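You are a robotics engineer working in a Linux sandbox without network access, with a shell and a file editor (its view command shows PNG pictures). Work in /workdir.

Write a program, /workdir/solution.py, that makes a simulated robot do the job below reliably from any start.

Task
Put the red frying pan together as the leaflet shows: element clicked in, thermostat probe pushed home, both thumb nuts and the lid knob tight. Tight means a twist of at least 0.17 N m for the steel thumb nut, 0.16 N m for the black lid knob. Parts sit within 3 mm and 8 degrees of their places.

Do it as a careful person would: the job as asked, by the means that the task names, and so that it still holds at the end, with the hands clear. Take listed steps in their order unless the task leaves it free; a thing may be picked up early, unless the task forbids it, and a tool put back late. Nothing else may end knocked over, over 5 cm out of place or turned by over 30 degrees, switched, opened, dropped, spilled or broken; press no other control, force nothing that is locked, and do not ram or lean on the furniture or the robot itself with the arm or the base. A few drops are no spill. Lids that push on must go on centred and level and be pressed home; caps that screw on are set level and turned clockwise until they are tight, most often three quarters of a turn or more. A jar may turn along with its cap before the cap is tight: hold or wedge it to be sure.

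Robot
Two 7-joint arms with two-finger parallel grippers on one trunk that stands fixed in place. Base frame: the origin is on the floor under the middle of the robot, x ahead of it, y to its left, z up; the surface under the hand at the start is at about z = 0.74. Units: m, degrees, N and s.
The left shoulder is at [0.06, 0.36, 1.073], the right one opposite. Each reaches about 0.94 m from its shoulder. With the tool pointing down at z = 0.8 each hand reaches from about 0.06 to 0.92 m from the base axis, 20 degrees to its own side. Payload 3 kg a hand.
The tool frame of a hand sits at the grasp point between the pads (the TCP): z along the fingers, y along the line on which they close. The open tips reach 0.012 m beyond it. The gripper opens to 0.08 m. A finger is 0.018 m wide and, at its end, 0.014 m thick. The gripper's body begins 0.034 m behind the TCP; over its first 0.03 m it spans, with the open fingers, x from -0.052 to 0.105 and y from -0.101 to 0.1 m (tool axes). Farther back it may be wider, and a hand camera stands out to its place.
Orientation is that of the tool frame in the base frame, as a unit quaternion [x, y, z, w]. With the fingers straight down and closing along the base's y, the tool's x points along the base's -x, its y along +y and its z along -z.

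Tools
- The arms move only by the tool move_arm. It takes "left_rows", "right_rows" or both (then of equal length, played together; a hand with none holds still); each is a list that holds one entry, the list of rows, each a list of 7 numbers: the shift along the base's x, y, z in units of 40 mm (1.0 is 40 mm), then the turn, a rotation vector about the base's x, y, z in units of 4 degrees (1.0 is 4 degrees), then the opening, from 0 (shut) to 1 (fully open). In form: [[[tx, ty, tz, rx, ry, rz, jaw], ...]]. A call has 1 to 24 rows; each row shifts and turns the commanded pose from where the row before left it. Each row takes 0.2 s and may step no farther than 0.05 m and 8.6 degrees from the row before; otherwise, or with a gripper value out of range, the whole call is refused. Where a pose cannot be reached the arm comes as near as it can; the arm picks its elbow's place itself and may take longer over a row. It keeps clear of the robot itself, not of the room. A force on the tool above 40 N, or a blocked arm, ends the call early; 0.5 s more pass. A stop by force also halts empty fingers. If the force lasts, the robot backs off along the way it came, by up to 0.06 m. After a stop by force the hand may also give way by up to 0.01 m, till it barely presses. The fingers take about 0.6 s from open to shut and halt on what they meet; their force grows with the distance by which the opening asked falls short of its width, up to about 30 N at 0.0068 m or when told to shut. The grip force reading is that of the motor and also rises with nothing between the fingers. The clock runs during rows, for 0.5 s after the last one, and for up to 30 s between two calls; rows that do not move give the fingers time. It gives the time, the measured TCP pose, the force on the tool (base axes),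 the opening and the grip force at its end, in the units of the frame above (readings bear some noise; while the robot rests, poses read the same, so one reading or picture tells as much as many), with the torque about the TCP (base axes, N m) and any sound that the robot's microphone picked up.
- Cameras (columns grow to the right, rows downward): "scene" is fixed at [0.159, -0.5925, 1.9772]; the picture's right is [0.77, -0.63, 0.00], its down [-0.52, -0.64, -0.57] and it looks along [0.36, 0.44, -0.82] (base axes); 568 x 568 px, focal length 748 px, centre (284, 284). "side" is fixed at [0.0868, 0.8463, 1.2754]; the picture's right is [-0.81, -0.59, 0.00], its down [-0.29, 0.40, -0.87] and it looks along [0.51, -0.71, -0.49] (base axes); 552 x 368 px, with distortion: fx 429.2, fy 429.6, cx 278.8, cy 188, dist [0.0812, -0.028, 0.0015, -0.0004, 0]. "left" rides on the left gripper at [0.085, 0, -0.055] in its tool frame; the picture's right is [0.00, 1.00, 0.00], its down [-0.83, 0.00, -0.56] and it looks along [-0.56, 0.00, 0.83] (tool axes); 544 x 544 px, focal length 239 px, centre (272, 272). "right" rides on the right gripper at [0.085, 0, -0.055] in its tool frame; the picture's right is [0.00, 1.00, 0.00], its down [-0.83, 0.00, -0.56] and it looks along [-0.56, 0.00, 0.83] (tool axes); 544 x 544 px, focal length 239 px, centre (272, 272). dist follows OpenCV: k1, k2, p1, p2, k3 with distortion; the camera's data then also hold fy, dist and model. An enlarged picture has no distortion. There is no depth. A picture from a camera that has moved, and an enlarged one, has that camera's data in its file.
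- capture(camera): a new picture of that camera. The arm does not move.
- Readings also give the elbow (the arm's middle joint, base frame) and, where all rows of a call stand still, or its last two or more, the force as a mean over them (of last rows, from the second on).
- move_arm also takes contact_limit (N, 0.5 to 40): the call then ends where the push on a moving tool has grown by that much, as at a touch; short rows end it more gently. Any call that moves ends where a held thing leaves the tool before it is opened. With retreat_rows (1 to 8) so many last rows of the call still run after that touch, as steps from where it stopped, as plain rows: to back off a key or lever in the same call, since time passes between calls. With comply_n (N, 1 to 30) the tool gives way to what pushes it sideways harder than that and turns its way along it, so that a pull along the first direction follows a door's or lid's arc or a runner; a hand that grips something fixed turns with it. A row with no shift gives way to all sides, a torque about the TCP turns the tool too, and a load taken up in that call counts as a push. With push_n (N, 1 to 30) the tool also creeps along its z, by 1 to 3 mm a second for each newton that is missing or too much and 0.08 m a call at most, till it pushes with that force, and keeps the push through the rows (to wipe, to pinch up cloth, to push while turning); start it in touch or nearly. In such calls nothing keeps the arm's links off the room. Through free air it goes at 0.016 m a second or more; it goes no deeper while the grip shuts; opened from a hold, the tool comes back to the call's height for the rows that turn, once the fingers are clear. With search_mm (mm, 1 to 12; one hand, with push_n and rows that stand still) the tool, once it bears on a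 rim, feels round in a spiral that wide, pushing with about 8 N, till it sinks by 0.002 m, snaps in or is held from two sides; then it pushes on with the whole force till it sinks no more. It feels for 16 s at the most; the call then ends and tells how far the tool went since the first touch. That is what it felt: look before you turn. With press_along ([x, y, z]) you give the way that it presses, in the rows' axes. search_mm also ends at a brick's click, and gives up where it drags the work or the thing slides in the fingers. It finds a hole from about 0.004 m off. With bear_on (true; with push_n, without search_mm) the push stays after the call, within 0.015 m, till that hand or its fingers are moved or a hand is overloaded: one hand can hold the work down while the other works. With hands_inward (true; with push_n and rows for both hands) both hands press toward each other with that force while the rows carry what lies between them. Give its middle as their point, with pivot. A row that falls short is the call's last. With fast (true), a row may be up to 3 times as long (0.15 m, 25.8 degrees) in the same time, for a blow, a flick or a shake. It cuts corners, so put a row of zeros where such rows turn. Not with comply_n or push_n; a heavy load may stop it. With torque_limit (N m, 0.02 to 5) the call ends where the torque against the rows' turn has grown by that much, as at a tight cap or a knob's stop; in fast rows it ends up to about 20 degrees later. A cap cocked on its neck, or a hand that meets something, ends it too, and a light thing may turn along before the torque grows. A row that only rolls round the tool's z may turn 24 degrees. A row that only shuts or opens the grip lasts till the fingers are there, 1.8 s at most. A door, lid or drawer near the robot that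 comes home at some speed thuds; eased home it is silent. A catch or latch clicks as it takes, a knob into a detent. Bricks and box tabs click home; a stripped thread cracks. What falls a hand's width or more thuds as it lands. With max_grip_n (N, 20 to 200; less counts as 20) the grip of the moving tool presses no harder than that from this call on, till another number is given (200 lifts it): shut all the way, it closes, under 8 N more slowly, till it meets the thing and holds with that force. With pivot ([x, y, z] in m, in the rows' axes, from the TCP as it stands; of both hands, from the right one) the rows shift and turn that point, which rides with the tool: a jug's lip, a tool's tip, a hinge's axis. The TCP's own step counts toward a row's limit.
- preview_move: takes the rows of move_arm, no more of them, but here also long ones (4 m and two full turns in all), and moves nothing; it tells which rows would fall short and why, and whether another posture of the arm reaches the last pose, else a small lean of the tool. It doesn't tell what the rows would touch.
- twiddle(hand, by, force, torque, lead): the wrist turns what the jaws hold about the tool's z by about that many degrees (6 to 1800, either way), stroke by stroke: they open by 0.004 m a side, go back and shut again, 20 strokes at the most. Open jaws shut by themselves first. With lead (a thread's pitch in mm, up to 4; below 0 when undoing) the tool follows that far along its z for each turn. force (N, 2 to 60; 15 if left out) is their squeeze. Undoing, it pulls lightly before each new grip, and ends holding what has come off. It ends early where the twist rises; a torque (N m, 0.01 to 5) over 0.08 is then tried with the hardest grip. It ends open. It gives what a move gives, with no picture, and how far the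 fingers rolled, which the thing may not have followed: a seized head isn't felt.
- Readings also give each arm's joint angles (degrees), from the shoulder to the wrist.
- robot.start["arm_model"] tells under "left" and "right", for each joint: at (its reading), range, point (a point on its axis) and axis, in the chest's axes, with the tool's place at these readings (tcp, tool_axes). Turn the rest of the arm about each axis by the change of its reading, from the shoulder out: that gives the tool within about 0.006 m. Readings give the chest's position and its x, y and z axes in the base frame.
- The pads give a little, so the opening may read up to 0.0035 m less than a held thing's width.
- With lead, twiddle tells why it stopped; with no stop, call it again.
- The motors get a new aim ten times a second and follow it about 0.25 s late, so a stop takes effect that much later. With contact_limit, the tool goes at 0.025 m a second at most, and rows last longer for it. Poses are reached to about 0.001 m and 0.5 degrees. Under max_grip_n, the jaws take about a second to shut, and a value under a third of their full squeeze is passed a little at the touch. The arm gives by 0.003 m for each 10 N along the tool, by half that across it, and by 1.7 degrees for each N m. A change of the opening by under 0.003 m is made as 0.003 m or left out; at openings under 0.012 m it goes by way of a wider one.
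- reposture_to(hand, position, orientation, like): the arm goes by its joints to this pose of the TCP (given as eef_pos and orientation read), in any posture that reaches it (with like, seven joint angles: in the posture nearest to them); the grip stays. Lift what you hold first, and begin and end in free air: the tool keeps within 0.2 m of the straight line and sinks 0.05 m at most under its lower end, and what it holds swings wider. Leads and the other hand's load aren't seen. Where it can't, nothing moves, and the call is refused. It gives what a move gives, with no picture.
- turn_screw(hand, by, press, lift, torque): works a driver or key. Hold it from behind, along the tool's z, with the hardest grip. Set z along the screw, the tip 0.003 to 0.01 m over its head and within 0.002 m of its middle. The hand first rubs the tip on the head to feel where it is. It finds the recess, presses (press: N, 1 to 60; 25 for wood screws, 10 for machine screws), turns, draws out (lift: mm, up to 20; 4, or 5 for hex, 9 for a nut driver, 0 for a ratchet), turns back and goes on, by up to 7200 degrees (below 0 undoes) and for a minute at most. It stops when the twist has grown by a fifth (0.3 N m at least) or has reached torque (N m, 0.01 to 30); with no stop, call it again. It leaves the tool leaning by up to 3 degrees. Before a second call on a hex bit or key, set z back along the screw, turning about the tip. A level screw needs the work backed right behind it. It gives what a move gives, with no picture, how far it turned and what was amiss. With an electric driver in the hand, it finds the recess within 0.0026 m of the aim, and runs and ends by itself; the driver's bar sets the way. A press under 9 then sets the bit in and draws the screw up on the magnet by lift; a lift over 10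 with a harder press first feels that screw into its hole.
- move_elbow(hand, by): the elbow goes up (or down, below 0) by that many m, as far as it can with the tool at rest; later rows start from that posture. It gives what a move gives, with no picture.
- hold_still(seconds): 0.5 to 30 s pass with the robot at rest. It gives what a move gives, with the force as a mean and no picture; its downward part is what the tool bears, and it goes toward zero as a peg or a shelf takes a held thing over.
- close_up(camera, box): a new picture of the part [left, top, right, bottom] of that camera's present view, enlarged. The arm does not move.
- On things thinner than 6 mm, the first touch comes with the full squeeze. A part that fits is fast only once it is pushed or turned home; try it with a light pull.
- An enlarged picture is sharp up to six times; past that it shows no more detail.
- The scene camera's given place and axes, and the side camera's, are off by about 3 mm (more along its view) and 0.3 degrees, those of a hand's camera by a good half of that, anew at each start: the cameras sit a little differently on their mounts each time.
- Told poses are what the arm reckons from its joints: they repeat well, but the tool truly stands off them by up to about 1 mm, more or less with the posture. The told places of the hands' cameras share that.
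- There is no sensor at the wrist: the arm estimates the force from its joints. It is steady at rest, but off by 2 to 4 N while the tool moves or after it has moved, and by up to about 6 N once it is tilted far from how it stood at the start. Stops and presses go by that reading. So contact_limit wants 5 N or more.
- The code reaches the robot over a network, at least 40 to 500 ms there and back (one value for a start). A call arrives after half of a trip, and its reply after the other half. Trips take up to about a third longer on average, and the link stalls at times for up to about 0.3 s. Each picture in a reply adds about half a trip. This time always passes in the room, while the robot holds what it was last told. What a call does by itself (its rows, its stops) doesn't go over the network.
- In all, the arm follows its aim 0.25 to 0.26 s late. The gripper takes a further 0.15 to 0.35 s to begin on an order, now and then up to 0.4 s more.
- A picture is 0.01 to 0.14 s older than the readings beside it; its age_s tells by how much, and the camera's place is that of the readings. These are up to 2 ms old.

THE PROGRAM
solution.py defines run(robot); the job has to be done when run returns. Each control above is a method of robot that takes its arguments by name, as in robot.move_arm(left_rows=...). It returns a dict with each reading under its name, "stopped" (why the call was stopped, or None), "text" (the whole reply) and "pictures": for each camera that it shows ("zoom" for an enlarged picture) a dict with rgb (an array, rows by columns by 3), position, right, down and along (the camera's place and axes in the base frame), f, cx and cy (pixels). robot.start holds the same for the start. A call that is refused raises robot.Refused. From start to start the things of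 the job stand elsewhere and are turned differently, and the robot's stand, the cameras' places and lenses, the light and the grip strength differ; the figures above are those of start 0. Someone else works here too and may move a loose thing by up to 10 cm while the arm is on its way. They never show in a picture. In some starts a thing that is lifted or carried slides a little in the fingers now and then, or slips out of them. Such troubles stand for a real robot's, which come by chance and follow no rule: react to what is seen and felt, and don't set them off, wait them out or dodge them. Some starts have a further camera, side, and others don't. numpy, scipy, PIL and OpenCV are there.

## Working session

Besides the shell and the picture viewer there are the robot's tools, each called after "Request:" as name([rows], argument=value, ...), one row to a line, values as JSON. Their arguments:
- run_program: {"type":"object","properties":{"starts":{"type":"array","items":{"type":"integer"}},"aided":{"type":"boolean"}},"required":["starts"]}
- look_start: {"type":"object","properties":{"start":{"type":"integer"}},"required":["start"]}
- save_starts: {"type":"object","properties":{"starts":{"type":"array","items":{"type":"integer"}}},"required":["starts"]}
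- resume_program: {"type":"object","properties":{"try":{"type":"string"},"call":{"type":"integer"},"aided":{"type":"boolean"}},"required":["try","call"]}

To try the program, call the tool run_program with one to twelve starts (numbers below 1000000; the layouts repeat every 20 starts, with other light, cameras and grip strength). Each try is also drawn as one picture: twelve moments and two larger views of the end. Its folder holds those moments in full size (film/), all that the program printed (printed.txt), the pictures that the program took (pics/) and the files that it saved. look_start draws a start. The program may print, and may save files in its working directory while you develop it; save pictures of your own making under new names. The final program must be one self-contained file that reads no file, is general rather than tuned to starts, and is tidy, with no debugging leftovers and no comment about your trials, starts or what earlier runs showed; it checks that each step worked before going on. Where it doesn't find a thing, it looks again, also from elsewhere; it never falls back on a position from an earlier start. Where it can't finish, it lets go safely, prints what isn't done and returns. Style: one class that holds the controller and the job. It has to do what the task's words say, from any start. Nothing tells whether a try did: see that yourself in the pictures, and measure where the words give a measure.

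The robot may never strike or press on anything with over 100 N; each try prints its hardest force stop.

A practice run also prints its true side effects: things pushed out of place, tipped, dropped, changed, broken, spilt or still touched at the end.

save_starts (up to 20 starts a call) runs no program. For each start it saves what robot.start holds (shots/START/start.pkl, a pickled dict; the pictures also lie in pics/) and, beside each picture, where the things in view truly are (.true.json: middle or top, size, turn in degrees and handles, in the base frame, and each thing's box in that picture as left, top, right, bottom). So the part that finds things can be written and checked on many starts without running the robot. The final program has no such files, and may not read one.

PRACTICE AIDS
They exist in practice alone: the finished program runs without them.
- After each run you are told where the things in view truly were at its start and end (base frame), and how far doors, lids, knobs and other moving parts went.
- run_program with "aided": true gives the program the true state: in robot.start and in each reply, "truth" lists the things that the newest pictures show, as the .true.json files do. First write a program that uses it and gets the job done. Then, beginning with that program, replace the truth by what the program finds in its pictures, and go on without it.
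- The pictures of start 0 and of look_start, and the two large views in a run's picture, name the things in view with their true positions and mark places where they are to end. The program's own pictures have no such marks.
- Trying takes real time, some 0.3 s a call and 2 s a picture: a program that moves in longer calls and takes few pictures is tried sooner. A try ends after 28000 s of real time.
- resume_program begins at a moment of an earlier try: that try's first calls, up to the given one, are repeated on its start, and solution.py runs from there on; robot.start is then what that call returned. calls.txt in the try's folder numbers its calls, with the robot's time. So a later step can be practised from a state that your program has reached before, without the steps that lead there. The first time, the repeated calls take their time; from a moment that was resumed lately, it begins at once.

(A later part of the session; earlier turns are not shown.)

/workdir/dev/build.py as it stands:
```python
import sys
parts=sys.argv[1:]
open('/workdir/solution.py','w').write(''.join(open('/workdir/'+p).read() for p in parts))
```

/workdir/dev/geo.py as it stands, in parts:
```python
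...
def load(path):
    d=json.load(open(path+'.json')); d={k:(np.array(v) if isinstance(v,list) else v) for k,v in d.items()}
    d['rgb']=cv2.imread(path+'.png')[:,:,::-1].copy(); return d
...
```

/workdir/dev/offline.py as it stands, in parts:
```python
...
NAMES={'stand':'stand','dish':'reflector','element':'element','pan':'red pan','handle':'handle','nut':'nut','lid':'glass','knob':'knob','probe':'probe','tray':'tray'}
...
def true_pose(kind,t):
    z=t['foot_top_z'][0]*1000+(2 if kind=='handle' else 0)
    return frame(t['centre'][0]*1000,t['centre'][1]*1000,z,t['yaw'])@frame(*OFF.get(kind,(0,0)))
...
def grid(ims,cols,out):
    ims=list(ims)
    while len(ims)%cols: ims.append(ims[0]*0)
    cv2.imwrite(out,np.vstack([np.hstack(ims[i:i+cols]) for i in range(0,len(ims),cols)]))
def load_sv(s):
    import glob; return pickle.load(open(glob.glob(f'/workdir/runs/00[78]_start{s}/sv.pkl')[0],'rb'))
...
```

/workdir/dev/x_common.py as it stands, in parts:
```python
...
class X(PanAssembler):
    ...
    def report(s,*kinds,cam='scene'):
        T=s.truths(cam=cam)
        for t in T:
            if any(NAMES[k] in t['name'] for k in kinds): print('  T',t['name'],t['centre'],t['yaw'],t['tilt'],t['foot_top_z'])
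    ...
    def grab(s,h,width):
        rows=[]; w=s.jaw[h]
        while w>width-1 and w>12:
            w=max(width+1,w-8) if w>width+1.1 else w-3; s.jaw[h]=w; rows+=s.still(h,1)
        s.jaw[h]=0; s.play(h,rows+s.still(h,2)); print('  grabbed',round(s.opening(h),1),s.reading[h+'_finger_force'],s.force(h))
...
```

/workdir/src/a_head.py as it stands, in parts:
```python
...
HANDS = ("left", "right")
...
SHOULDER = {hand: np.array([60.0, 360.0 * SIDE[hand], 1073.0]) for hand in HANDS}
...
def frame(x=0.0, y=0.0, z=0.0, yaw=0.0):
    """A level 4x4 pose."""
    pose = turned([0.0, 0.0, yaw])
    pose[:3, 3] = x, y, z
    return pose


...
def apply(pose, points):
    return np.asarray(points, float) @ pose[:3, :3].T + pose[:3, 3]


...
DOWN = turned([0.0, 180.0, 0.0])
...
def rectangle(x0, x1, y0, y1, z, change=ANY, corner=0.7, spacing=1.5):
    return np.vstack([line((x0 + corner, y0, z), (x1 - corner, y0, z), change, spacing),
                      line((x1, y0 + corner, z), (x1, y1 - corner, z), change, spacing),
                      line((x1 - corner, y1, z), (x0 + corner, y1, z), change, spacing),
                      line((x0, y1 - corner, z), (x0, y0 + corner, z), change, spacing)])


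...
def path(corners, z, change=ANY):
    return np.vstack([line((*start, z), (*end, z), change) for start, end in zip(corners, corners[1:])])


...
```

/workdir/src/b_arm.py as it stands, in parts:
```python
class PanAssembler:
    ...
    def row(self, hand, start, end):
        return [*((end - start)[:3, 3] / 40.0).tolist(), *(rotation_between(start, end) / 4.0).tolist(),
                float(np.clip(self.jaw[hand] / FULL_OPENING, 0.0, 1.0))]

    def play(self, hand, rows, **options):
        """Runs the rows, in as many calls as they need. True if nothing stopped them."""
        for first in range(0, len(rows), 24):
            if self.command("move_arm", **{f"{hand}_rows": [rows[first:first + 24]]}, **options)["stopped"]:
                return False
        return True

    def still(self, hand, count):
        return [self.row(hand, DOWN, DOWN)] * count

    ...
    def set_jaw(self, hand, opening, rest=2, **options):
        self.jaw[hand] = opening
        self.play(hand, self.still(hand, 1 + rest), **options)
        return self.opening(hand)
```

```bash
cd /workdir; cat dev/x1.py dev/x2.py dev/x3.py dev/x4.py dev/x5.py dev/x6.py; cat runs/016_start9/printed.txt | cut -c1-260; tail -30 runs/016_start9/calls.txt
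```

```text
def run(robot):
    s=X(robot); h='left'
    print('cal',s.calibrate('left'),s.calibrate('right'),[(inverse(CAMERA_MOUNT)@s.mount[k])[:3,3] for k in HANDS])
    s.move('right',frame(300,-520,1120)@DOWN)
    T=s.truths(cam='left')+s.truths()
    g=lambda k:true_pose(k,[t for t in T if NAMES[k] in t['name']][0])
    st=g('stand'); print('stand',show(st))
    s.over(h,s.view_pose(apply(st,[0,0,43]),190,0,20))
    st=s.meas(h,'stand',st); so=s.meas(h,'socket',st,reach=3); v1=s.v
    s.move(h,s.view_pose(apply(st,[0,0,43]),190,0,100),rest=2)
    so=s.meas(h,'socket',so,[v1],reach=3)
    d=g('dish'); print('dish',show(d))
    G=frame(0,64.8,19)@turned([-15,0,0])@DOWN
    d=frame(*d[:3,3],0)
    s.over(h,shifted(d@G,[0,0,90]))
    d=s.meas(h,'dish',d); 
    s.set_jaw(h,14)
    s.exact(h,shifted(d@G,[0,0,20])); s.move(h,d@G,step=5,rest=1,contact_limit=8)
    s.set_jaw(h,0,max_grip_n=200)
    print('held',show(s.tool(h)),s.opening(h))
    held=inverse(s.tool(h))@d
    s.move(h,shifted(s.tool(h),[0,0,40]),step=10,rest=2)
    p=s.meas(h,'dish',s.tool(h)@held,reach=12,rise=10,lean=10); p,sup=s.fit([s.v],SHAPES['dish'],p,rise=10,lean=10); print(show(p),sup)
    held=inverse(s.tool(h))@p; print(held.round(2))
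    tgt=frame(*so[:3,3],0)
    place=lambda z,t: tgt@frame(0,0,z)@turned([t,0,0])@inverse(held)
    s.over(h,place(70,9),z=900)
    p=s.meas(h,'dish',s.tool(h)@held,reach=4,rise=5,lean=5); held=inverse(s.tool(h))@p; print(held.round(2))
    pickle.dump((held,so,s.mount),open('st.pkl','wb'))
    s.exact(h,place(55,9)); s.capture(h)
    s.move(h,place(36,9),step=3,contact_limit=6,rest=1); print(show(inverse(tgt)@s.tool(h)@held))
    s.capture(h)
    s.set_jaw(h,12)
    s.move(h,shifted(s.tool(h),[0,0,80]),step=20,rest=2); s.capture(h); s.report('dish','stand',cam=h)
def run(robot):
    s=X(robot); h='left'; s.move(h,shifted(levelled(s.tool(h))@DOWN,[0,0,40])); s.begin()
    st=frame(562.6,75.9,740,-90.4)
    s.over(h,s.view_pose(apply(st,[0,0,43]),190,0,20))
    so=s.meas(h,'socket',st,reach=3); v1=s.v
    s.move(h,s.view_pose(apply(st,[0,0,43]),190,0,100),rest=2)
    so=s.meas(h,'socket',so,[v1],reach=3)
    e=s.g('element',h); print(show(e))
    G=frame(0,0,23.5)@DOWN
    s.over(h,shifted(e@G,[0,0,90]))
    e=s.meas(h,'element',e); 
    s.set_jaw(h,36)
    s.exact(h,shifted(e@G,[0,0,20])); s.move(h,e@G,step=5,rest=1,contact_limit=8)
    s.verbose=True; s.set_jaw(h,25,0); s.set_jaw(h,21,0); s.set_jaw(h,18,0); s.set_jaw(h,0); s.verbose=False
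    held=inverse(s.tool(h))@e
    s.move(h,shifted(s.tool(h),[0,0,40]),step=10,rest=2)
    held=s.inhand(h,'element',held)
    place=lambda z: so@frame(0,0,z)@inverse(held)
    s.over(h,place(70),z=900)
    held=s.inhand(h,'element',held)
    s.exact(h,place(48)); s.capture(h)
    s.move(h,place(30),step=3,contact_limit=6,rest=1); print(show(inverse(so)@s.tool(h)@held))
    s.capture(h)
    for n in (8,15,25):
        s.play(h,s.still(h,8),push_n=n); print(show(inverse(so)@s.tool(h)@held))
    
    s.inhand(h,'element',held)
    s.set_jaw(h,36)
    s.move(h,shifted(s.tool(h),[0,0,80]),step=20,rest=2); s.meas(h,'element',so@frame(0,0,33)); s.report('element','stand',cam=h)
def run(robot):
    s=X(robot); h='left'; s.move(h,shifted(levelled(s.tool(h))@DOWN,[0,0,40])); s.begin()
    st=frame(562.5,75.8,740,-90.5)
    p=s.g('pan'); print(show(p))
    G=frame(yaw=-40)@frame(0,-83.2,32)@turned([6,0,0])@DOWN
    held=s.pick(h,'pan',p,G,3,11)
    place=lambda z: st@frame(0,0,z)@inverse(held)
    s.over(h,place(100),z=900)
    held=s.inhand(h,'pan',held)
    s.exact(h,place(75)); held=s.inhand(h,'pan',held)
    s.exact(h,place(70))
    s.move(h,place(50),step=3,contact_limit=6,rest=1); print(show(inverse(st)@s.tool(h)@held))
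    s.inhand(h,'pan',held)
    s.set_jaw(h,14)
    s.move(h,shifted(s.tool(h),[0,0,130]),step=20,rest=2); pan=s.meas(h,'pan',st@frame(0,0,57)); s.report('pan','stand',cam=h)
    s.over(h,frame(300,520,1120)@DOWN)
    h='right'
    hs=[s.g('handle',i=i) for i in (0,1)]
    for i in (0,1):
        side=pan@frame(yaw=180*i); stud=apply(side,[112,0,45])
        s.over(h,s.view_pose(stud,150,0,0)); a=s.meas(h,'lug',side); v=s.v
        s.move(h,s.view_pose(stud,130,0,85),rest=2); a=s.meas(h,'lug',a,[v]); print('stud',apply(a,[112,0,56]))
        tgt=frame(*apply(a,[112,0,26]),yaw_of(a))
        G=frame(0,0,23,180*i)@DOWN
        held=s.pick(h,'handle',hs[i],G,40)
        place=lambda z: tgt@frame(0,0,z)@inverse(held)
        s.over(h,place(45),z=920)
        held=s.inhand(h,'handle',held)
        s.exact(h,place(27)); s.capture(h)
        s.move(h,place(-10),step=4,contact_limit=6,rest=1); print(show(inverse(tgt)@s.tool(h)@held))
        s.inhand(h,'handle',held)
        s.set_jaw(h,54)
        s.move(h,shifted(s.tool(h),[0,0,80]),step=20,rest=2); s.meas(h,'handle',tgt@frame(0,0,-6)); s.report('handle',cam=h)
def run(robot):
    s=X(robot); h='right'; s.move(h,shifted(levelled(s.tool(h))@DOWN,[0,0,40])); s.begin()
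    pan=frame(562.4,76.3,798,-90.6)
    hs=[t for t in s.truths('handle') if t['centre'][2]<.78]
    side=pan; stud=apply(side,[112,0,45])
    s.over(h,s.view_pose(stud,150,0,0)); a=s.meas(h,'lug',side); v=s.v
    s.move(h,s.view_pose(stud,130,0,85),rest=2); a=s.meas(h,'lug',a,[v]); print('stud',apply(a,[112,0,56]))
    tgt=frame(*apply(a,[112,0,26]),yaw_of(a))
    G=frame(0,0,23,180)@DOWN
    held=s.pick(h,'handle',true_pose('handle',hs[0]),G,40)
    place=lambda z: tgt@frame(0,0,z)@inverse(held)
    s.over(h,place(45),z=920)
    held=s.inhand(h,'handle',held)
    s.exact(h,place(27))
    s.move(h,place(-10),step=4,contact_limit=6,rest=1); print(show(inverse(tgt)@s.tool(h)@held))
    s.play(h,s.still(h,8),push_n=8); print(show(inverse(tgt)@s.tool(h)@held))
    s.inhand(h,'handle',held)
    s.set_jaw(h,54)
    s.move(h,shifted(s.tool(h),[0,0,80]),step=20,rest=2); s.meas(h,'handle',tgt@frame(0,0,-6)); s.report('handle',cam=h)
    n=true_pose('nut',[t for t in s.truths('nut',h)+s.truths('nut') if t['centre'][0]>.7][0])
    n=frame(*n[:3,3],0)
    G=frame(0,0,14.5)@DOWN
    held=s.pick(h,'nut',n,G,25)
    top=frame(*apply(a,[112,0,56]),0)
    place=lambda z: top@frame(0,0,z)@inverse(held)
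    s.over(h,place(25),z=920)
    held=s.inhand(h,'nut',held)
    s.exact(h,place(8))
    s.move(h,place(-10),step=2,contact_limit=5,rest=1); print(show(inverse(top)@s.tool(h)@held))
    s.inhand(h,'nut',held); s.report('nut',cam=h)
    s.play(h,s.still(h,1))
    for i in range(2):
        r=s.command('twiddle',hand=h,by=360,lead=1.0); s.report('nut',cam=h)
    print(r['text'][-600:])
def run(robot):
    s=X(robot); h='right'
    for i in range(3):
        r=s.command('twiddle',hand=h,by=1800,lead=1.0,torque=0.25); s.report('nut','pan',cam=h)
        if r['fingers rolled']<1700: break
    print(r['text'][r['text'].index('chest axes'):])
    r=s.command('twiddle',hand=h,by=90,lead=1.0,torque=0.25); s.report('nut','pan','handle',cam=h)
    print(r['text'][r['text'].index('chest axes'):])
def run(robot):
    s=X(robot); h='right'
    for i in range(3):
        r=s.command('twiddle',hand=h,by=900,lead=1.0,torque=0.25); s.report('nut','pan',cam=h)
        print(r['text'][r['text'].index('chest axes')+60:])
        if r['fingers rolled']<800: break
    s.jaw[h]=38; s.move(h,shifted(s.tool(h),[0,0,100])); s.begin()
    pan=frame(562.4,76.3,798,-90.6)
    s.over(h,s.view_pose(apply(pan,[0,0,45]),190,0,30)); pan=s.meas(h,'pan',pan); pan=frame(*pan[:3,3],0)
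    p=frame(*s.g('lid')[:3,3],0)
    held=s.pick(h,'lid',p,frame(0,0,38)@DOWN,28)
    place=lambda z: pan@frame(0,0,z)@inverse(held)
    s.over(h,place(70),z=930)
    held=s.inhand(h,'lid',held)
    s.exact(h,place(55))
    s.move(h,place(25),step=3,contact_limit=6,rest=1); print(show(inverse(pan)@s.tool(h)@held))
    lid=s.tool(h)@held
    s.set_jaw(h,44); s.move(h,shifted(s.tool(h),[0,0,90]),rest=2); lid=s.meas(h,'lid',lid); s.report('lid','pan',cam=h)
    p=frame(*s.g('knob')[:3,3],0)
    held=s.pick(h,'knob',p,frame(0,0,25)@DOWN,40)
    lid=frame(*lid[:3,3],0)
    place=lambda z: lid@frame(0,0,z)@inverse(held)
    s.over(h,place(75),z=960)
    held=s.inhand(h,'knob',held)
    s.exact(h,place(58))
    s.move(h,place(35),step=2,contact_limit=5,rest=1); print(show(inverse(lid)@s.tool(h)@held))
    s.report('lid','knob',cam=h)
    for i in range(5):
        r=s.command('twiddle',hand=h,by=720,lead=1.0,torque=0.25); s.report('lid','knob',cam=h)
        print(r['text'][r['text'].index('chest axes')+60:])
        if r['fingers rolled']<700: break
    s.jaw[h]=54; s.move(h,shifted(s.tool(h),[0,0,60]))
    st=frame(562.5,75.8,740,-90.5)
    held=s.pick(h,'probe',s.g('probe'),frame(0,-5,21,90)@DOWN,44)
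    place=lambda y,z: st@frame(0,y,z)@inverse(held)
    s.over(h,place(-175,45),z=900)
    held=s.inhand(h,'probe',held)
    s.exact(h,place(-173,26.5)); s.capture(h)
    s.move(h,place(-140,26.5),step=3,contact_limit=5,rest=1); print(show(inverse(st)@s.tool(h)@held))
    for n in (6,10,15,20):
        s.play(h,s.still(h,8),push_n=n,press_along=st[:3,1].tolist()); print(show(inverse(st)@s.tool(h)@held)); s.report('stand','probe',cam=h)
        if 'heard' in s.reading: break
    s.set_jaw(h,58); s.move(h,shifted(s.tool(h),[0,0,100]),rest=2); s.report('stand','probe',cam=h)
  > twiddle {'hand': 'right', 'by': 900, 'lead': 1.0, 'torque': 0.25} [559.9 -37.  864.5] yaw 175.6 tilt 0.3 F [-1.7 -0.5 -0.1] T [0.11, -0.13, 0.1] w 37.2 g 0.2 STOP:the wrist rose to the torque asked for {'fingers rolled': 454.0, 'strokes': 8}
  T red pan [0.562, 0.075, 0.826] -91.0 0 [0.798, 0.854]
  T steel thumb nut [0.56, -0.037, 0.849] 161.0 0 [0.842, 0.856]
  T steel thumb nut [0.575, -0.086, 0.747] 45.0 0 [0.74, 0.754]
0]]
fingers rolled: 454.0
strokes: 8
stopped: the twist at the wrist rose to the torque asked for
  M pan [562.   75.2 798.8] yaw -90.9 tilt 0.1 0.79
  M lid [ 594.2 -305.2  744.2] yaw 0.0 tilt 0.1 0.91
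  > move_arm {'contact_limit': 8} [ 594.2 -305.2  782.1] yaw 0.2 tilt 0.5 F [-0.5 -0.9 -0.8] T [0.11, 0.06, 0.0] w 42.0 g 0.1  {}
  grabbed 27.5 35.2 [-0.8 -1.1 -1.1]
  F [-0.3 -0.7 -3.1] [0.13, -0.1, 0.03]
  inhand lid [ 594.1 -304.9  784.4] yaw 0.0 tilt 0.1 0.92 0 grasp [-0.1 -0.  38.2] yaw 0.2 tilt 0.6
  inhand lid [562.1  75.1 869.5] yaw 0.0 tilt 0.2 0.89 0 grasp [-0.3  0.  38.1] yaw 0.2 tilt 0.6
  > move_arm {'contact_limit': 6} [562.1  75.3 875.3] yaw 0.2 tilt 0.6 F [-0.1 -1.1 -3.2] T [0.12, 0.14, 0.08] w 27.5 g 35.7 STOP:w 9 (right hand): the force on the tool changed by as much as was asked; the  {}
[ 0.3  0.1 38.3] yaw -0.0 tilt 0.1
  M lid [562.3  75.7 837.4] yaw 0.0 tilt 0.0 0.93
  T red pan [0.562, 0.075, 0.826] -91.0 0 [0.798, 0.854]
  T round glass lid [0.562, 0.075, 0.863] -91.0 0 [0.837, 0.889]
  M knob [ 366.7 -371.2  744.6] yaw 0.0 tilt 0.1 0.99
  > move_arm {'contact_limit': 8} [ 366.9 -371.3  769.5] yaw 0.0 tilt 0.3 F [-0.2 -0.9  0.2] T [0.11, -0.08, 0.23] w 53.6 g 0.1  {}
  grabbed 38.0 35.4 [-0.1 -1.1  0.1]
  F [-0.3 -0.4 -0.7] [0.16, 0.13, 0.12]
  inhand knob [ 365.6 -370.3  785. ] yaw 0.0 tilt 0.6 1.0 0 grasp [ 1.   0.1 24.1] yaw -0.0 tilt 0.5
  inhand knob [562.7  75.8 913.3] yaw -0.1 tilt 0.2 0.97 0 grasp [ 1.   0.1 24.2] yaw -0.0 tilt 0.5
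  > move_arm {'contact_limit': 5} [563.   76.  905.3] yaw -0.1 tilt 0.4 F [0.2 0.  0.1] T [-0.01, 0.05, 0.03] w 38.0 g 35.2 STOP:w 10 (right hand): the force on the tool changed by as much as was asked; the {}
[-0.3  0.4 43.7] yaw -0.1 tilt 0.2
  T round glass lid [0.562, 0.076, 0.863] -92.0 0 [0.837, 0.889]
  T black lid knob [0.562, 0.076, 0.895] 96.0 0 [0.88, 0.91]
  > twiddle {'hand': 'right', 'by': 720, 'lead': 1.0, 'torque': 0.25} [561.6  75.4 903.7] yaw -0.7 tilt 0.5 F [ 0.2  0.1 -0.6] T [-0.04, 0.17, 0.02] w 58.4 g 0.1  {'fingers rolled': 720.0, 'strokes': 6}
  T round glass lid [0.562, 0.075, 0.863] 21.0 0 [0.837, 0.889]
  T black lid knob [0.562, 0.075, 0.894] 96.0 0 [0.879, 0.909]
0]]
fingers rolled: 720.0
strokes: 6
  > twiddle {'hand': 'right', 'by': 720, 'lead': 1.0, 'torque': 0.25} [562.3  74.4 903.5] yaw -0.9 tilt 0.4 F [-1.  -0.6 -0.3] T [0.18, -0.02, 0.09] w 58.4 g 0.0  {'fingers rolled': 720.0, 'strokes': 5}
  T round glass lid [0.562, 0.074, 0.863] -113.0 0 [0.837, 0.889]
  T black lid knob [0.562, 0.074, 0.892] 96.0 0 [0.877, 0.907]
0]]
fingers rolled: 720.0
strokes: 5
  > twiddle {'hand': 'right', 'by': 720, 'lead': 1.0, 'torque': 0.25} [561.5  75.1 903. ] yaw -1.0 tilt 0.6 F [ 0.1 -1.4 -0.2] T [0.16, 0.08, 0.1] w 58.4 g 0.1  {'fingers rolled': 720.0, 'strokes': 5}
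  T round glass lid [0.562, 0.075, 0.863] -104.0 0 [0.837, 0.889]
  T black lid knob [0.562, 0.075, 0.892] 98.0 0 [0.877, 0.907]
0]]
fingers rolled: 720.0
strokes: 5
  > twiddle {'hand': 'right', 'by': 720, 'lead': 1.0, 'torque': 0.25} [561.7  74.8 902.7] yaw -1.1 tilt 0.9 F [-0.3 -0.6 -0.2] T [0.17, 0.05, 0.05] w 58.6 g 0.1  {'fingers rolled': 720.0, 'strokes': 5}
  T round glass lid [0.562, 0.075, 0.863] -98.0 0 [0.837, 0.889]
  T black lid knob [0.562, 0.075, 0.892] 102.0 0 [0.877, 0.907]
0]]
fingers rolled: 720.0
strokes: 5
  > twiddle {'hand': 'right', 'by': 720, 'lead': 1.0, 'torque': 0.25} [562.2  75.  903.2] yaw -1.4 tilt 1.3 F [-0.4 -0.5 -0.1] T [0.04, 0.05, 0.08] w 58.6 g 0.0  {'fingers rolled': 720.0, 'strokes': 5}
  T round glass lid [0.563, 0.075, 0.863] -96.0 0 [0.837, 0.889]
  T black lid knob [0.563, 0.075, 0.892] 102.0 0 [0.877, 0.907]
0]]
fingers rolled: 720.0
strokes: 5
  M probe [ 402.8 -286.1  744. ] yaw 104.8 tilt 0.7 0.9
  > move_arm {'contact_limit': 8} [ 408.1 -284.6  765.5] yaw -165.3 tilt 0.7 F [ 0.3 -0.8  0.6] T [0.22, 0.01, 0.11] w 57.5 g 0.1  {}
  grabbed 43.7 36.1 [-0.9 -0.2  4.2]
  F [ 0.3 -0.7 -1.4] [0.12, 0.17, -0.04]
  inhand probe [ 402.  -286.4  783.4] yaw 104.7 tilt 0.8 0.72 39 grasp [ 0.  -5.8 22.2] yaw 90.1 tilt 0.3
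  inhand probe [387.9  77.9 786.1] yaw -90.3 tilt 0.2 0.65 39 grasp [ 0.  -5.4 22. ] yaw 89.8 tilt 0.4
  > move_arm {'contact_limit': 5} [393.3  78.5 789.6] yaw -0.5 tilt 0.3 F [-0.8 -1.2  2.4] T [0.15, -0.06, 0.18] w 43.7 g 36.4 STOP:w 5 (right hand): the force on the tool changed by as much as was asked; the  {}
[  -1.2 -163.9   27.6] yaw 0.2 tilt 0.1
  > move_arm {'push_n': 6, 'press_along': [0.9999619230641713, -0.008726535498373988, 0.0]} [399.3  78.3 789.5] yaw -0.3 tilt 0.4 F [-2.8 -1.4  5.3] T [0.17, -0.12, 0.19] w 43.7 g 35.8  {}
[  -1.1 -157.8   27.5] yaw 0.4 tilt 0.1
  T frying pan stand [0.524, 0.076, 0.782] -91.0 0 [0.74, 0.825]
  T grey thermostat probe [0.416, 0.078, 0.785] -90.0 0 [0.768, 0.802]
  > move_arm {'push_n': 10, 'press_along': [0.9999619230641713, -0.008726535498373988, 0.0]} [412.2  78.2 789.5] yaw -0.5 tilt 0.4 F [-2.7 -1.1  5.3] T [0.1, -0.37, 0.09] w 43.7 g 36.1  {}
[  -1.1 -144.9   27.5] yaw 0.2 tilt 0.1
  T frying pan stand [0.524, 0.076, 0.782] -91.0 0 [0.74, 0.825]
  T grey thermostat probe [0.428, 0.078, 0.785] -90.0 0 [0.768, 0.802]
  > move_arm {'push_n': 15, 'press_along': [0.9999619230641713, -0.008726535498373988, 0.0]} [413.7  78.7 789.1] yaw -0.7 tilt 0.5 F [-15.8  -0.1   5.6] T [-0.07, -0.33, -0.05] w 43.7 g 36.1  {}
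[  -1.6 -143.6   27.1] yaw 0.0 tilt 0.3
  T frying pan stand [0.524, 0.076, 0.782] -91.0 0 [0.74, 0.825]
  T grey thermostat probe [0.43, 0.078, 0.785] -91.0 0 [0.768, 0.802]
  > move_arm {'push_n': 20, 'press_along': [0.9999619230641713, -0.008726535498373988, 0.0]} [414.8  78.7 789.1] yaw -0.6 tilt 0.7 F [-19.9  -2.5   8.7] T [-0.13, -0.36, -0.3] w 43.7 g 36.4  {}
[  -1.5 -142.6   27. ] yaw 0.1 tilt 0.6
  T frying pan stand [0.525, 0.076, 0.783] -91.0 0 [0.74, 0.825]
  T grey thermostat probe [0.431, 0.078, 0.785] -91.0 0 [0.768, 0.802]
  T frying pan stand [0.525, 0.076, 0.782] -91.0 0 [0.74, 0.825]
  T grey thermostat probe [0.431, 0.078, 0.785] -91.0 0 [0.768, 0.802]
261 903.6 s move_arm
262 904.1 s capture
263 909.9 s move_arm
264 912.2 s move_arm
265 912.5 s close_up
266 914.2 s move_arm
267 916.6 s move_arm
268 918.8 s move_arm
269 921.8 s move_arm
270 923.9 s move_arm
271 924.3 s close_up
272 931.5 s move_arm
273 934.2 s move_arm
274 934.6 s close_up
275 937.9 s move_arm
276 939.2 s move_arm
277 940.5 s move_arm
278 940.8 s capture
279 942.9 s move_arm
280 945.3 s move_arm
281 945.7 s capture
282 948.4 s move_arm
283 948.7 s capture
284 951.4 s move_arm
285 951.9 s capture
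286 954.5 s move_arm
287 954.9 s capture
288 958.0 s move_arm
289 959.9 s move_arm
290 960.3 s capture
```

View /workdir/start0/pics/000_scene.png

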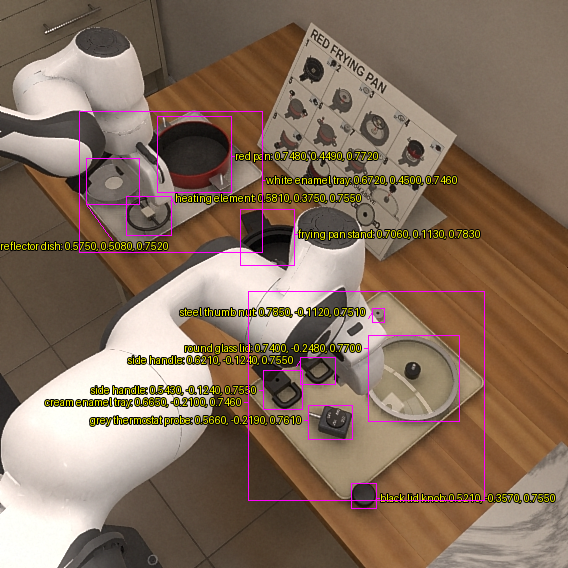

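```bash
cd /workdir; cat > dev/layouts.py <<'E'
from offline import *
import glob
def truth_of(s):
    T=[]
    if s>=20: return load_sv(s)[1]
    for f in glob.glob(f'/workdir/shots/{s}/pics/*.true.json'):
        for t in json.load(open(f)) if isinstance(json.load(open(f)),list) else json.load(open(f))['things']:
            if not any(u['name']==t['name'] and np.allclose(u['centre'],t['centre'],atol=.002) for u in T): T.append(t)
    return T
if __name__=='__main__':
  ims=[]
  for s in range(20,40):
    T=truth_of(s); k=0.42
    im=np.full((300,560,3),255,np.uint8)
    P=lambda p:(int(300-k*p[1]+20),int(300-k*(p[0]-280)))
    for h in HANDS: cv2.circle(im,P(SHOULDER[h]),int(805*k),(200,200,255),1)
    for t in T:
        kind=[a for a,b in NAMES.items() if b in t['name']]
        c=frame(t['centre'][0]*1000,t['centre'][1]*1000,0,t['yaw'])
        if 'leaflet' in t['name']:
            sx,sy=np.array(t['size'][:2])*500
            cv2.polylines(im,[np.array([P(p) for p in apply(c,[[-sx,-sy,0],[sx,-sy,0],[sx,sy,0],[-sx,sy,0]])])],True,(0,150,0),1); continue
        if not kind: print(t['name']); continue
        kind=kind[0]; p=true_pose(kind,t)
        def poly(x0,x1,y0,y1,col=(0,0,0)): cv2.polylines(im,[np.array([P(q) for q in apply(p,[[x0,y0,0],[x1,y0,0],[x1,y1,0],[x0,y1,0]])])],True,col,1)
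        def circ(r,col=(0,0,0)): cv2.circle(im,P(p[:3,3]),int(r*k),col,1)
        if kind=='tray': poly(-135,135,-175,175,(150,150,150))
        if kind=='stand': circ(92); poly(-24,24,-169,-86); poly(-162,162,-27,27,(255,150,0)); poly(-22,22,-205,-118,(255,150,0))
        if kind=='pan': circ(86,(0,0,255)); poly(-125,125,-14,14,(0,0,255))
        if kind=='dish': circ(66,(100,100,100))
        if kind=='element': circ(47); poly(-44,44,-3,3)
        if kind=='lid': circ(86,(200,100,0)); circ(14)
        if kind=='knob': circ(20)
        if kind=='nut': cv2.circle(im,P(p[:3,3]),int(12.5*k),(0,140,255),-1)
        if kind=='handle': poly(-16,16,-20,20,(200,0,200)); poly(16,50,-27,27,(200,0,200))
        if kind=='probe': poly(-22,22,-26,26); poly(-4,4,26,49)
    cv2.putText(im,f'L{s-20} n{len(T)}',(5,20),0,.6,(0,0,0),2); cv2.rectangle(im,(0,0),(559,299),(0,0,0),1); ims.append(im)
  grid(ims[:12],3,'/workdir/pics/lay_a.png'); grid(ims[12:],3,'/workdir/pics/lay_b.png')
  print(json.dumps(truth_of(20))[:1500])
E
cd dev; python3 layouts.py
```

```text
[{"name": "frying pan stand", "centre": [0.706, 0.113, 0.783], "size": [0.188, 0.263, 0.085], "yaw": 162.0, "tilt": 0, "foot_top_z": [0.74, 0.825]}, {"name": "reflector dish", "centre": [0.575, 0.508, 0.752], "size": [0.133, 0.133, 0.017], "yaw": -91.0, "tilt": 0, "foot_top_z": [0.744, 0.761]}, {"name": "red pan", "centre": [0.748, 0.449, 0.772], "size": [0.25, 0.173, 0.056], "yaw": -91.0, "tilt": 0, "foot_top_z": [0.744, 0.8]}, {"name": "side handle", "centre": [0.621, -0.124, 0.755], "size": [0.07, 0.061, 0.026], "yaw": -90.0, "tilt": 0, "foot_top_z": [0.742, 0.768]}, {"name": "side handle", "centre": [0.543, -0.124, 0.755], "size": [0.07, 0.061, 0.026], "yaw": -90.0, "tilt": 0, "foot_top_z": [0.742, 0.768]}, {"name": "round glass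 lid", "centre": [0.74, -0.248, 0.77], "size": [0.175, 0.175, 0.052], "yaw": -90.0, "tilt": 0, "foot_top_z": [0.744, 0.796]}, {"name": "grey thermostat probe", "centre": [0.566, -0.219, 0.761], "size": [0.044, 0.075, 0.034], "yaw": 32.0, "tilt": 0, "foot_top_z": [0.744, 0.778]}, {"name": "heating element", "centre": [0.58, 0.375, 0.755], "size": [0.099, 0.099, 0.023], "yaw": -91.0, "tilt": 0, "foot_top_z": [0.744, 0.767]}, {"name": "steel thumb nut", "centre": [0.785, -0.112, 0.751], "size": [0.025, 0.025, 0.014], "yaw": -90.0, "tilt": 0, "foot_top_z": [0.744, 0.758]}, {"name": "steel thumb nut", "centre": [0.705, -0.112, 0.751], "size": [0.025, 0.025, 0.014], "yaw": -90.0, "tilt": 0, "foot_top_z": [0.744, 0.758]}, {"name": "black lid knob", "centr
```

View /workdir/pics/lay_a.png

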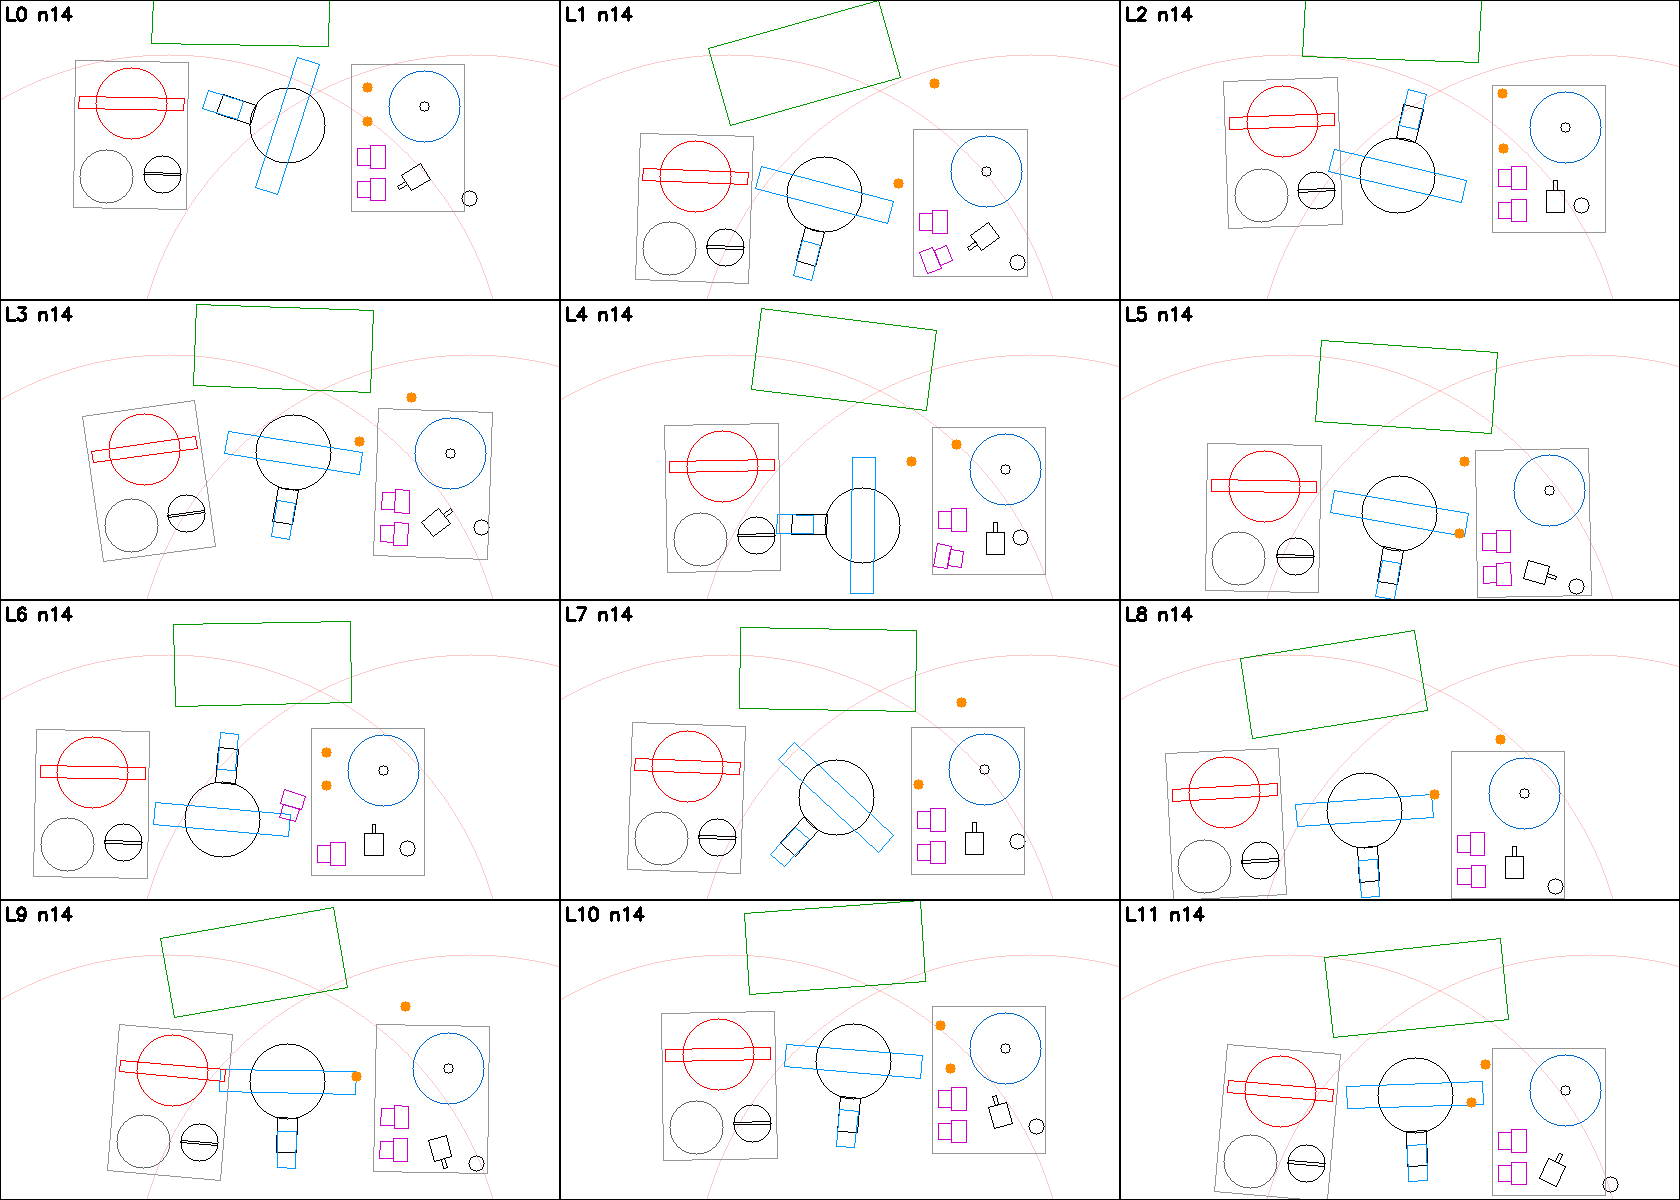

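View /workdir/pics/lay_b.png

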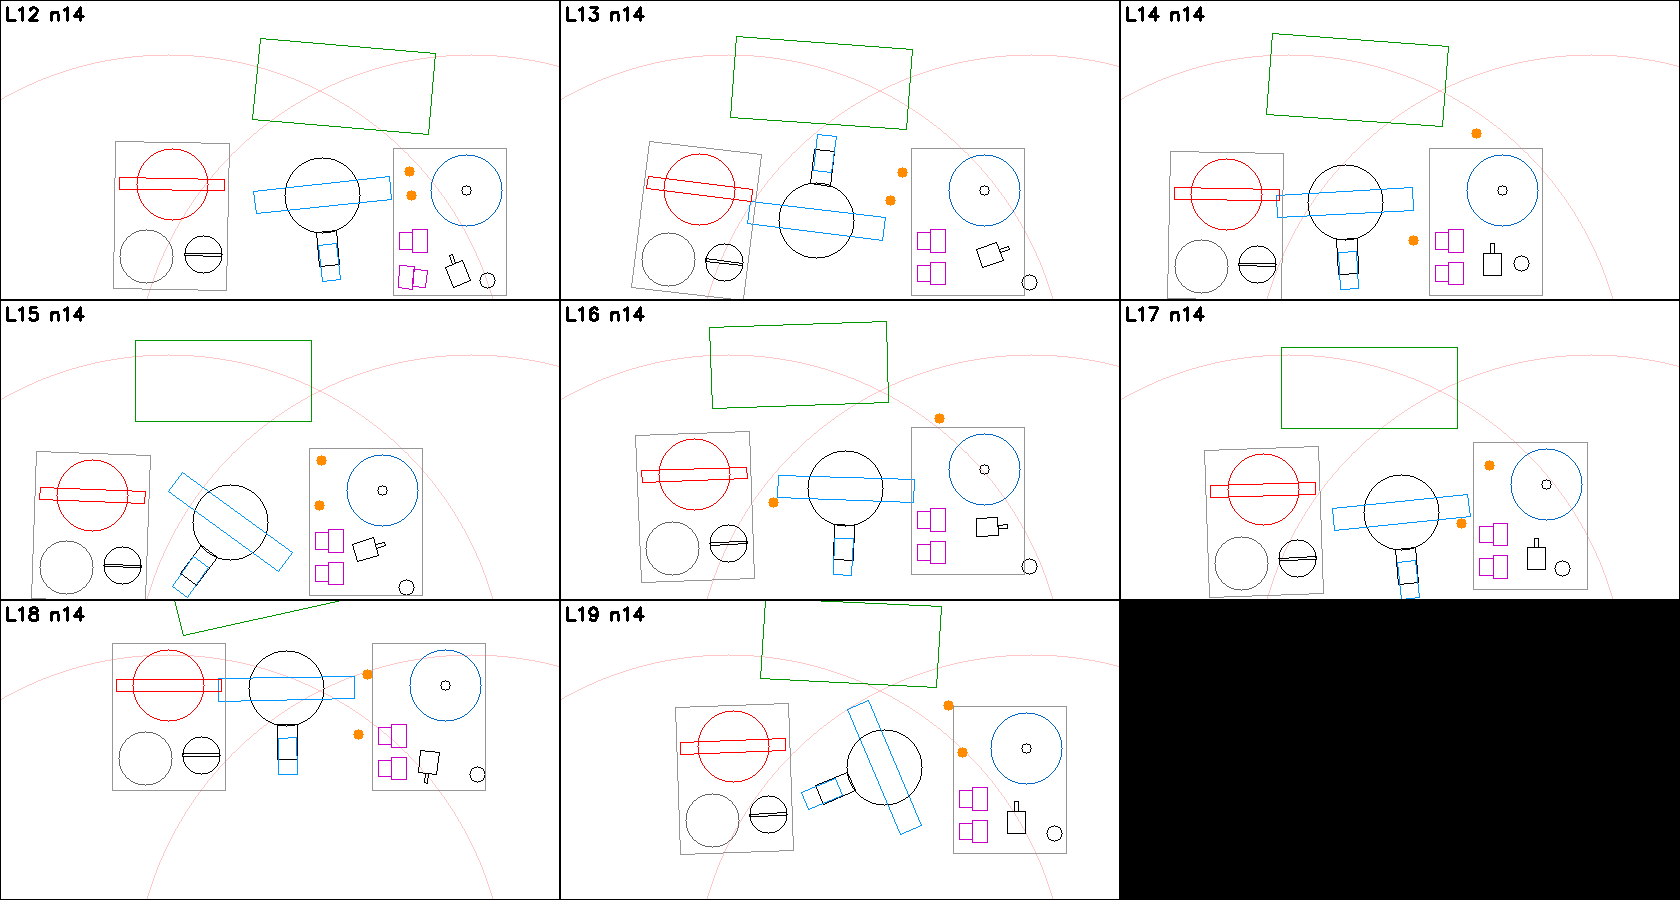

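```bash
cd /workdir; ls shots/13/pics shots/2/pics shots/6/pics runs/008_start33 runs/008_start33/pics; grep -n twiddle runs/016_start9/calls.txt; python3 - <<'E'
import sys; sys.path.insert(0,'dev')
from offline import *
for s in (33,22,26,20):
    d,T=load_sv(s); print([t for t in T if 'leaflet' in t['name']], [t['centre'] for t in T if 'stand' in t['name']])
d,T=load_sv(33)
print([ (e['h'],e['pic']['position']) for e in d])
grid([e['pic']['rgb'][:,:,::-1] for e in d],2,'pics/tmp.png')
E
```

```text
runs/008_start33:
calls.txt
film
film.png
pics
printed.txt
solution.py
sv.pkl

runs/008_start33/pics:
000_left.json
000_left.png
000_right.json
000_right.png
000_scene.json
000_scene.png
000_side.json
000_side.png
004_left.json
004_left.png
005_zoom.json
005_zoom.png
006_zoom.json
006_zoom.png
010_left.json
010_left.png
015_right.json
015_right.png
016_zoom.json
016_zoom.png
017_zoom.json
017_zoom.png
019_zoom.json
019_zoom.png
020_zoom.json
020_zoom.png
021_zoom.json
021_zoom.png
022_zoom.json
022_zoom.png
023_zoom.json
023_zoom.png
027_right.json
027_right.png
028_zoom.json
028_zoom.png

shots/13/pics:
000_left.json
000_left.png
000_left.true.json
000_right.json
000_right.png
000_right.true.json
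000_scene.json
000_scene.png
000_scene.true.json
000_side.json
000_side.png
000_side.true.json

shots/2/pics:
000_left.json
000_left.png
000_left.true.json
000_right.json
000_right.png
000_right.true.json
000_scene.json
000_scene.png
000_scene.true.json
000_side.json
000_side.png
000_side.true.json

shots/6/pics:
000_left.json
000_left.png
000_left.true.json
000_right.json
000_right.png
000_right.true.json
000_scene.json
000_scene.png
000_scene.true.json
000_side.json
000_side.png
000_side.true.json
200:200 361.4 s twiddle
202:202 392.4 s twiddle
203:203 459.0 s twiddle
205:205 481.8 s twiddle
207:207 549.7 s twiddle
251:251 680.8 s twiddle
253:253 735.9 s twiddle
255:255 791.2 s twiddle
257:257 846.6 s twiddle
259:259 901.3 s twiddle
[{'name': 'frying pan leaflet', 'centre': [0.796, 0.14, 0.873], 'size': [0.42, 0.193, 0.265], 'yaw': -94.0, 'tilt': 0, 'foot_top_z': [0.74, 1.005]}] [[0.506, 0.147, 0.783]]
[{'name': 'frying pan leaflet', 'centre': [0.949, 0.114, 0.873], 'size': [0.42, 0.193, 0.265], 'yaw': -92.0, 'tilt': 0, 'foot_top_z': [0.74, 1.005]}] [[0.612, 0.092, 0.783]]
[{'name': 'frying pan leaflet', 'centre': [0.842, 0.136, 0.873], 'size': [0.42, 0.193, 0.265], 'yaw': -89.0, 'tilt': 0, 'foot_top_z': [0.74, 1.005]}] [[0.509, 0.23, 0.783]]
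[{'name': 'frying pan leaflet', 'centre': [0.983, 0.189, 0.873], 'size': [0.42, 0.193, 0.265], 'yaw': -91.0, 'tilt': 0, 'foot_top_z': [0.74, 1.005]}] [[0.706, 0.113, 0.783]]
[('left', array([0.43, 0.33, 1.14])), ('left', array([0.66, 0.33, 1.14])), ('right', array([ 0.43, -0.17,  1.14])), ('right', array([ 0.66, -0.17,  1.14]))]
```

View /workdir/pics/tmp.png

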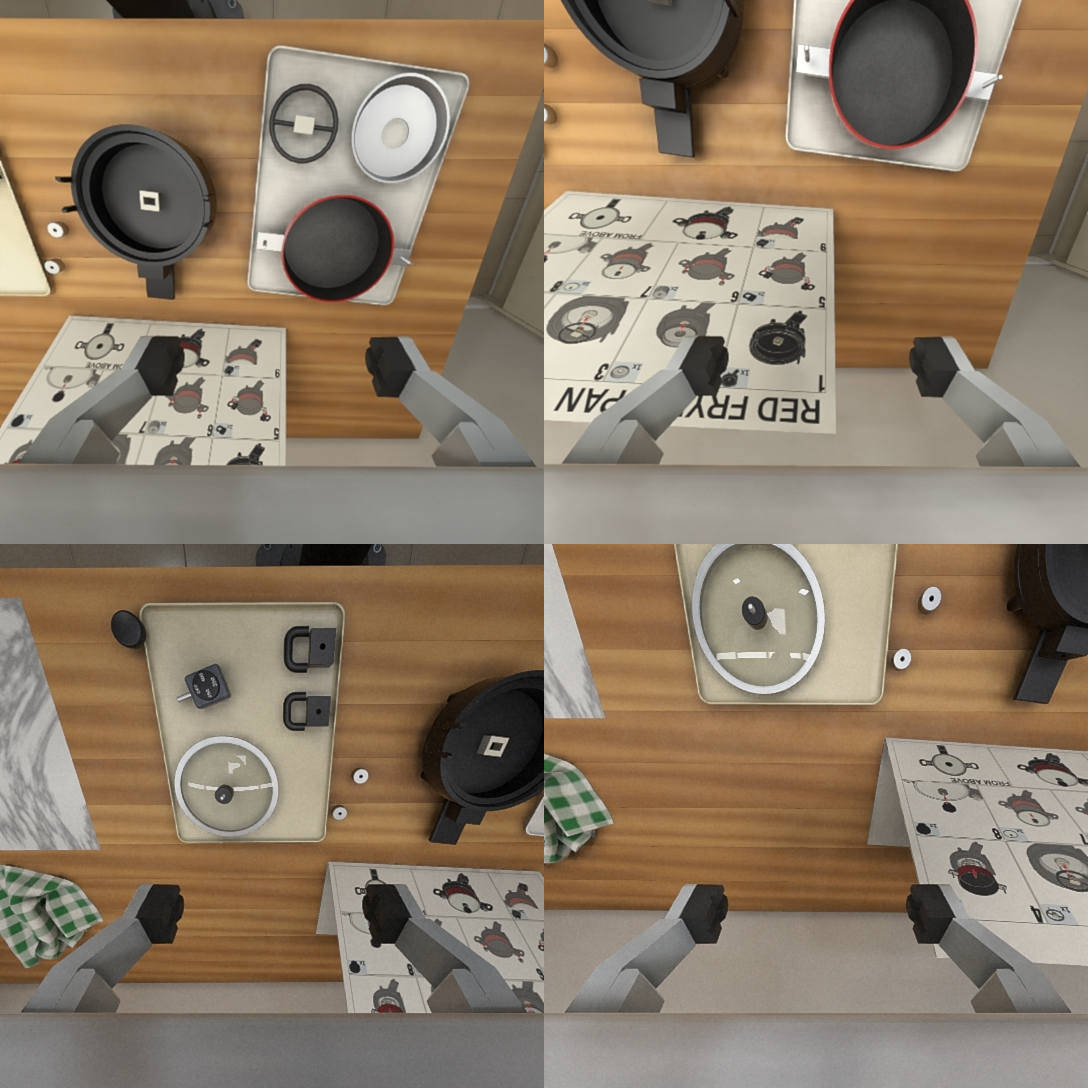

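```bash
cd /workdir; cat > dev/x7.py <<'E'
def run(robot):
    s=X(robot); h='right'
    s.jaw[h]=58; s.grab(h,40)
    s.report('lid','knob','pan',cam=h)
    def turn(deg,n,**k):
        s.play(h,[s.row(h,DOWN,frame(yaw=deg)@DOWN)]*n,**k)
        s.play(h,s.still(h,3),contact_limit=30); s.report('lid','knob','pan',cam=h)
    s.play(h,s.still(h,8),push_n=15)
    turn(-2,24,push_n=15,torque_limit=0.3)
    turn(-2,24,push_n=15,torque_limit=0.05)
    s.set_jaw(h,56); s.play(h,s.still(h,3),contact_limit=30); s.report('lid','knob','pan',cam=h)
    s.grab(h,40); s.play(h,s.still(h,8),push_n=20)
    for i in range(10): turn(-1.5,1,push_n=20)
    s.set_jaw(h,56); s.play(h,s.still(h,3),contact_limit=30); s.report('lid','knob','pan',cam=h)
    s.grab(h,40); s.play(h,s.still(h,8),push_n=20)
    for i in range(10): turn(1.5,1,push_n=20)
    s.set_jaw(h,56)
E
python3 dev/build.py src/a_head.py src/b_arm.py src/c_vision.py dev/x_common.py dev/x7.py
```

```text
(no output)
```

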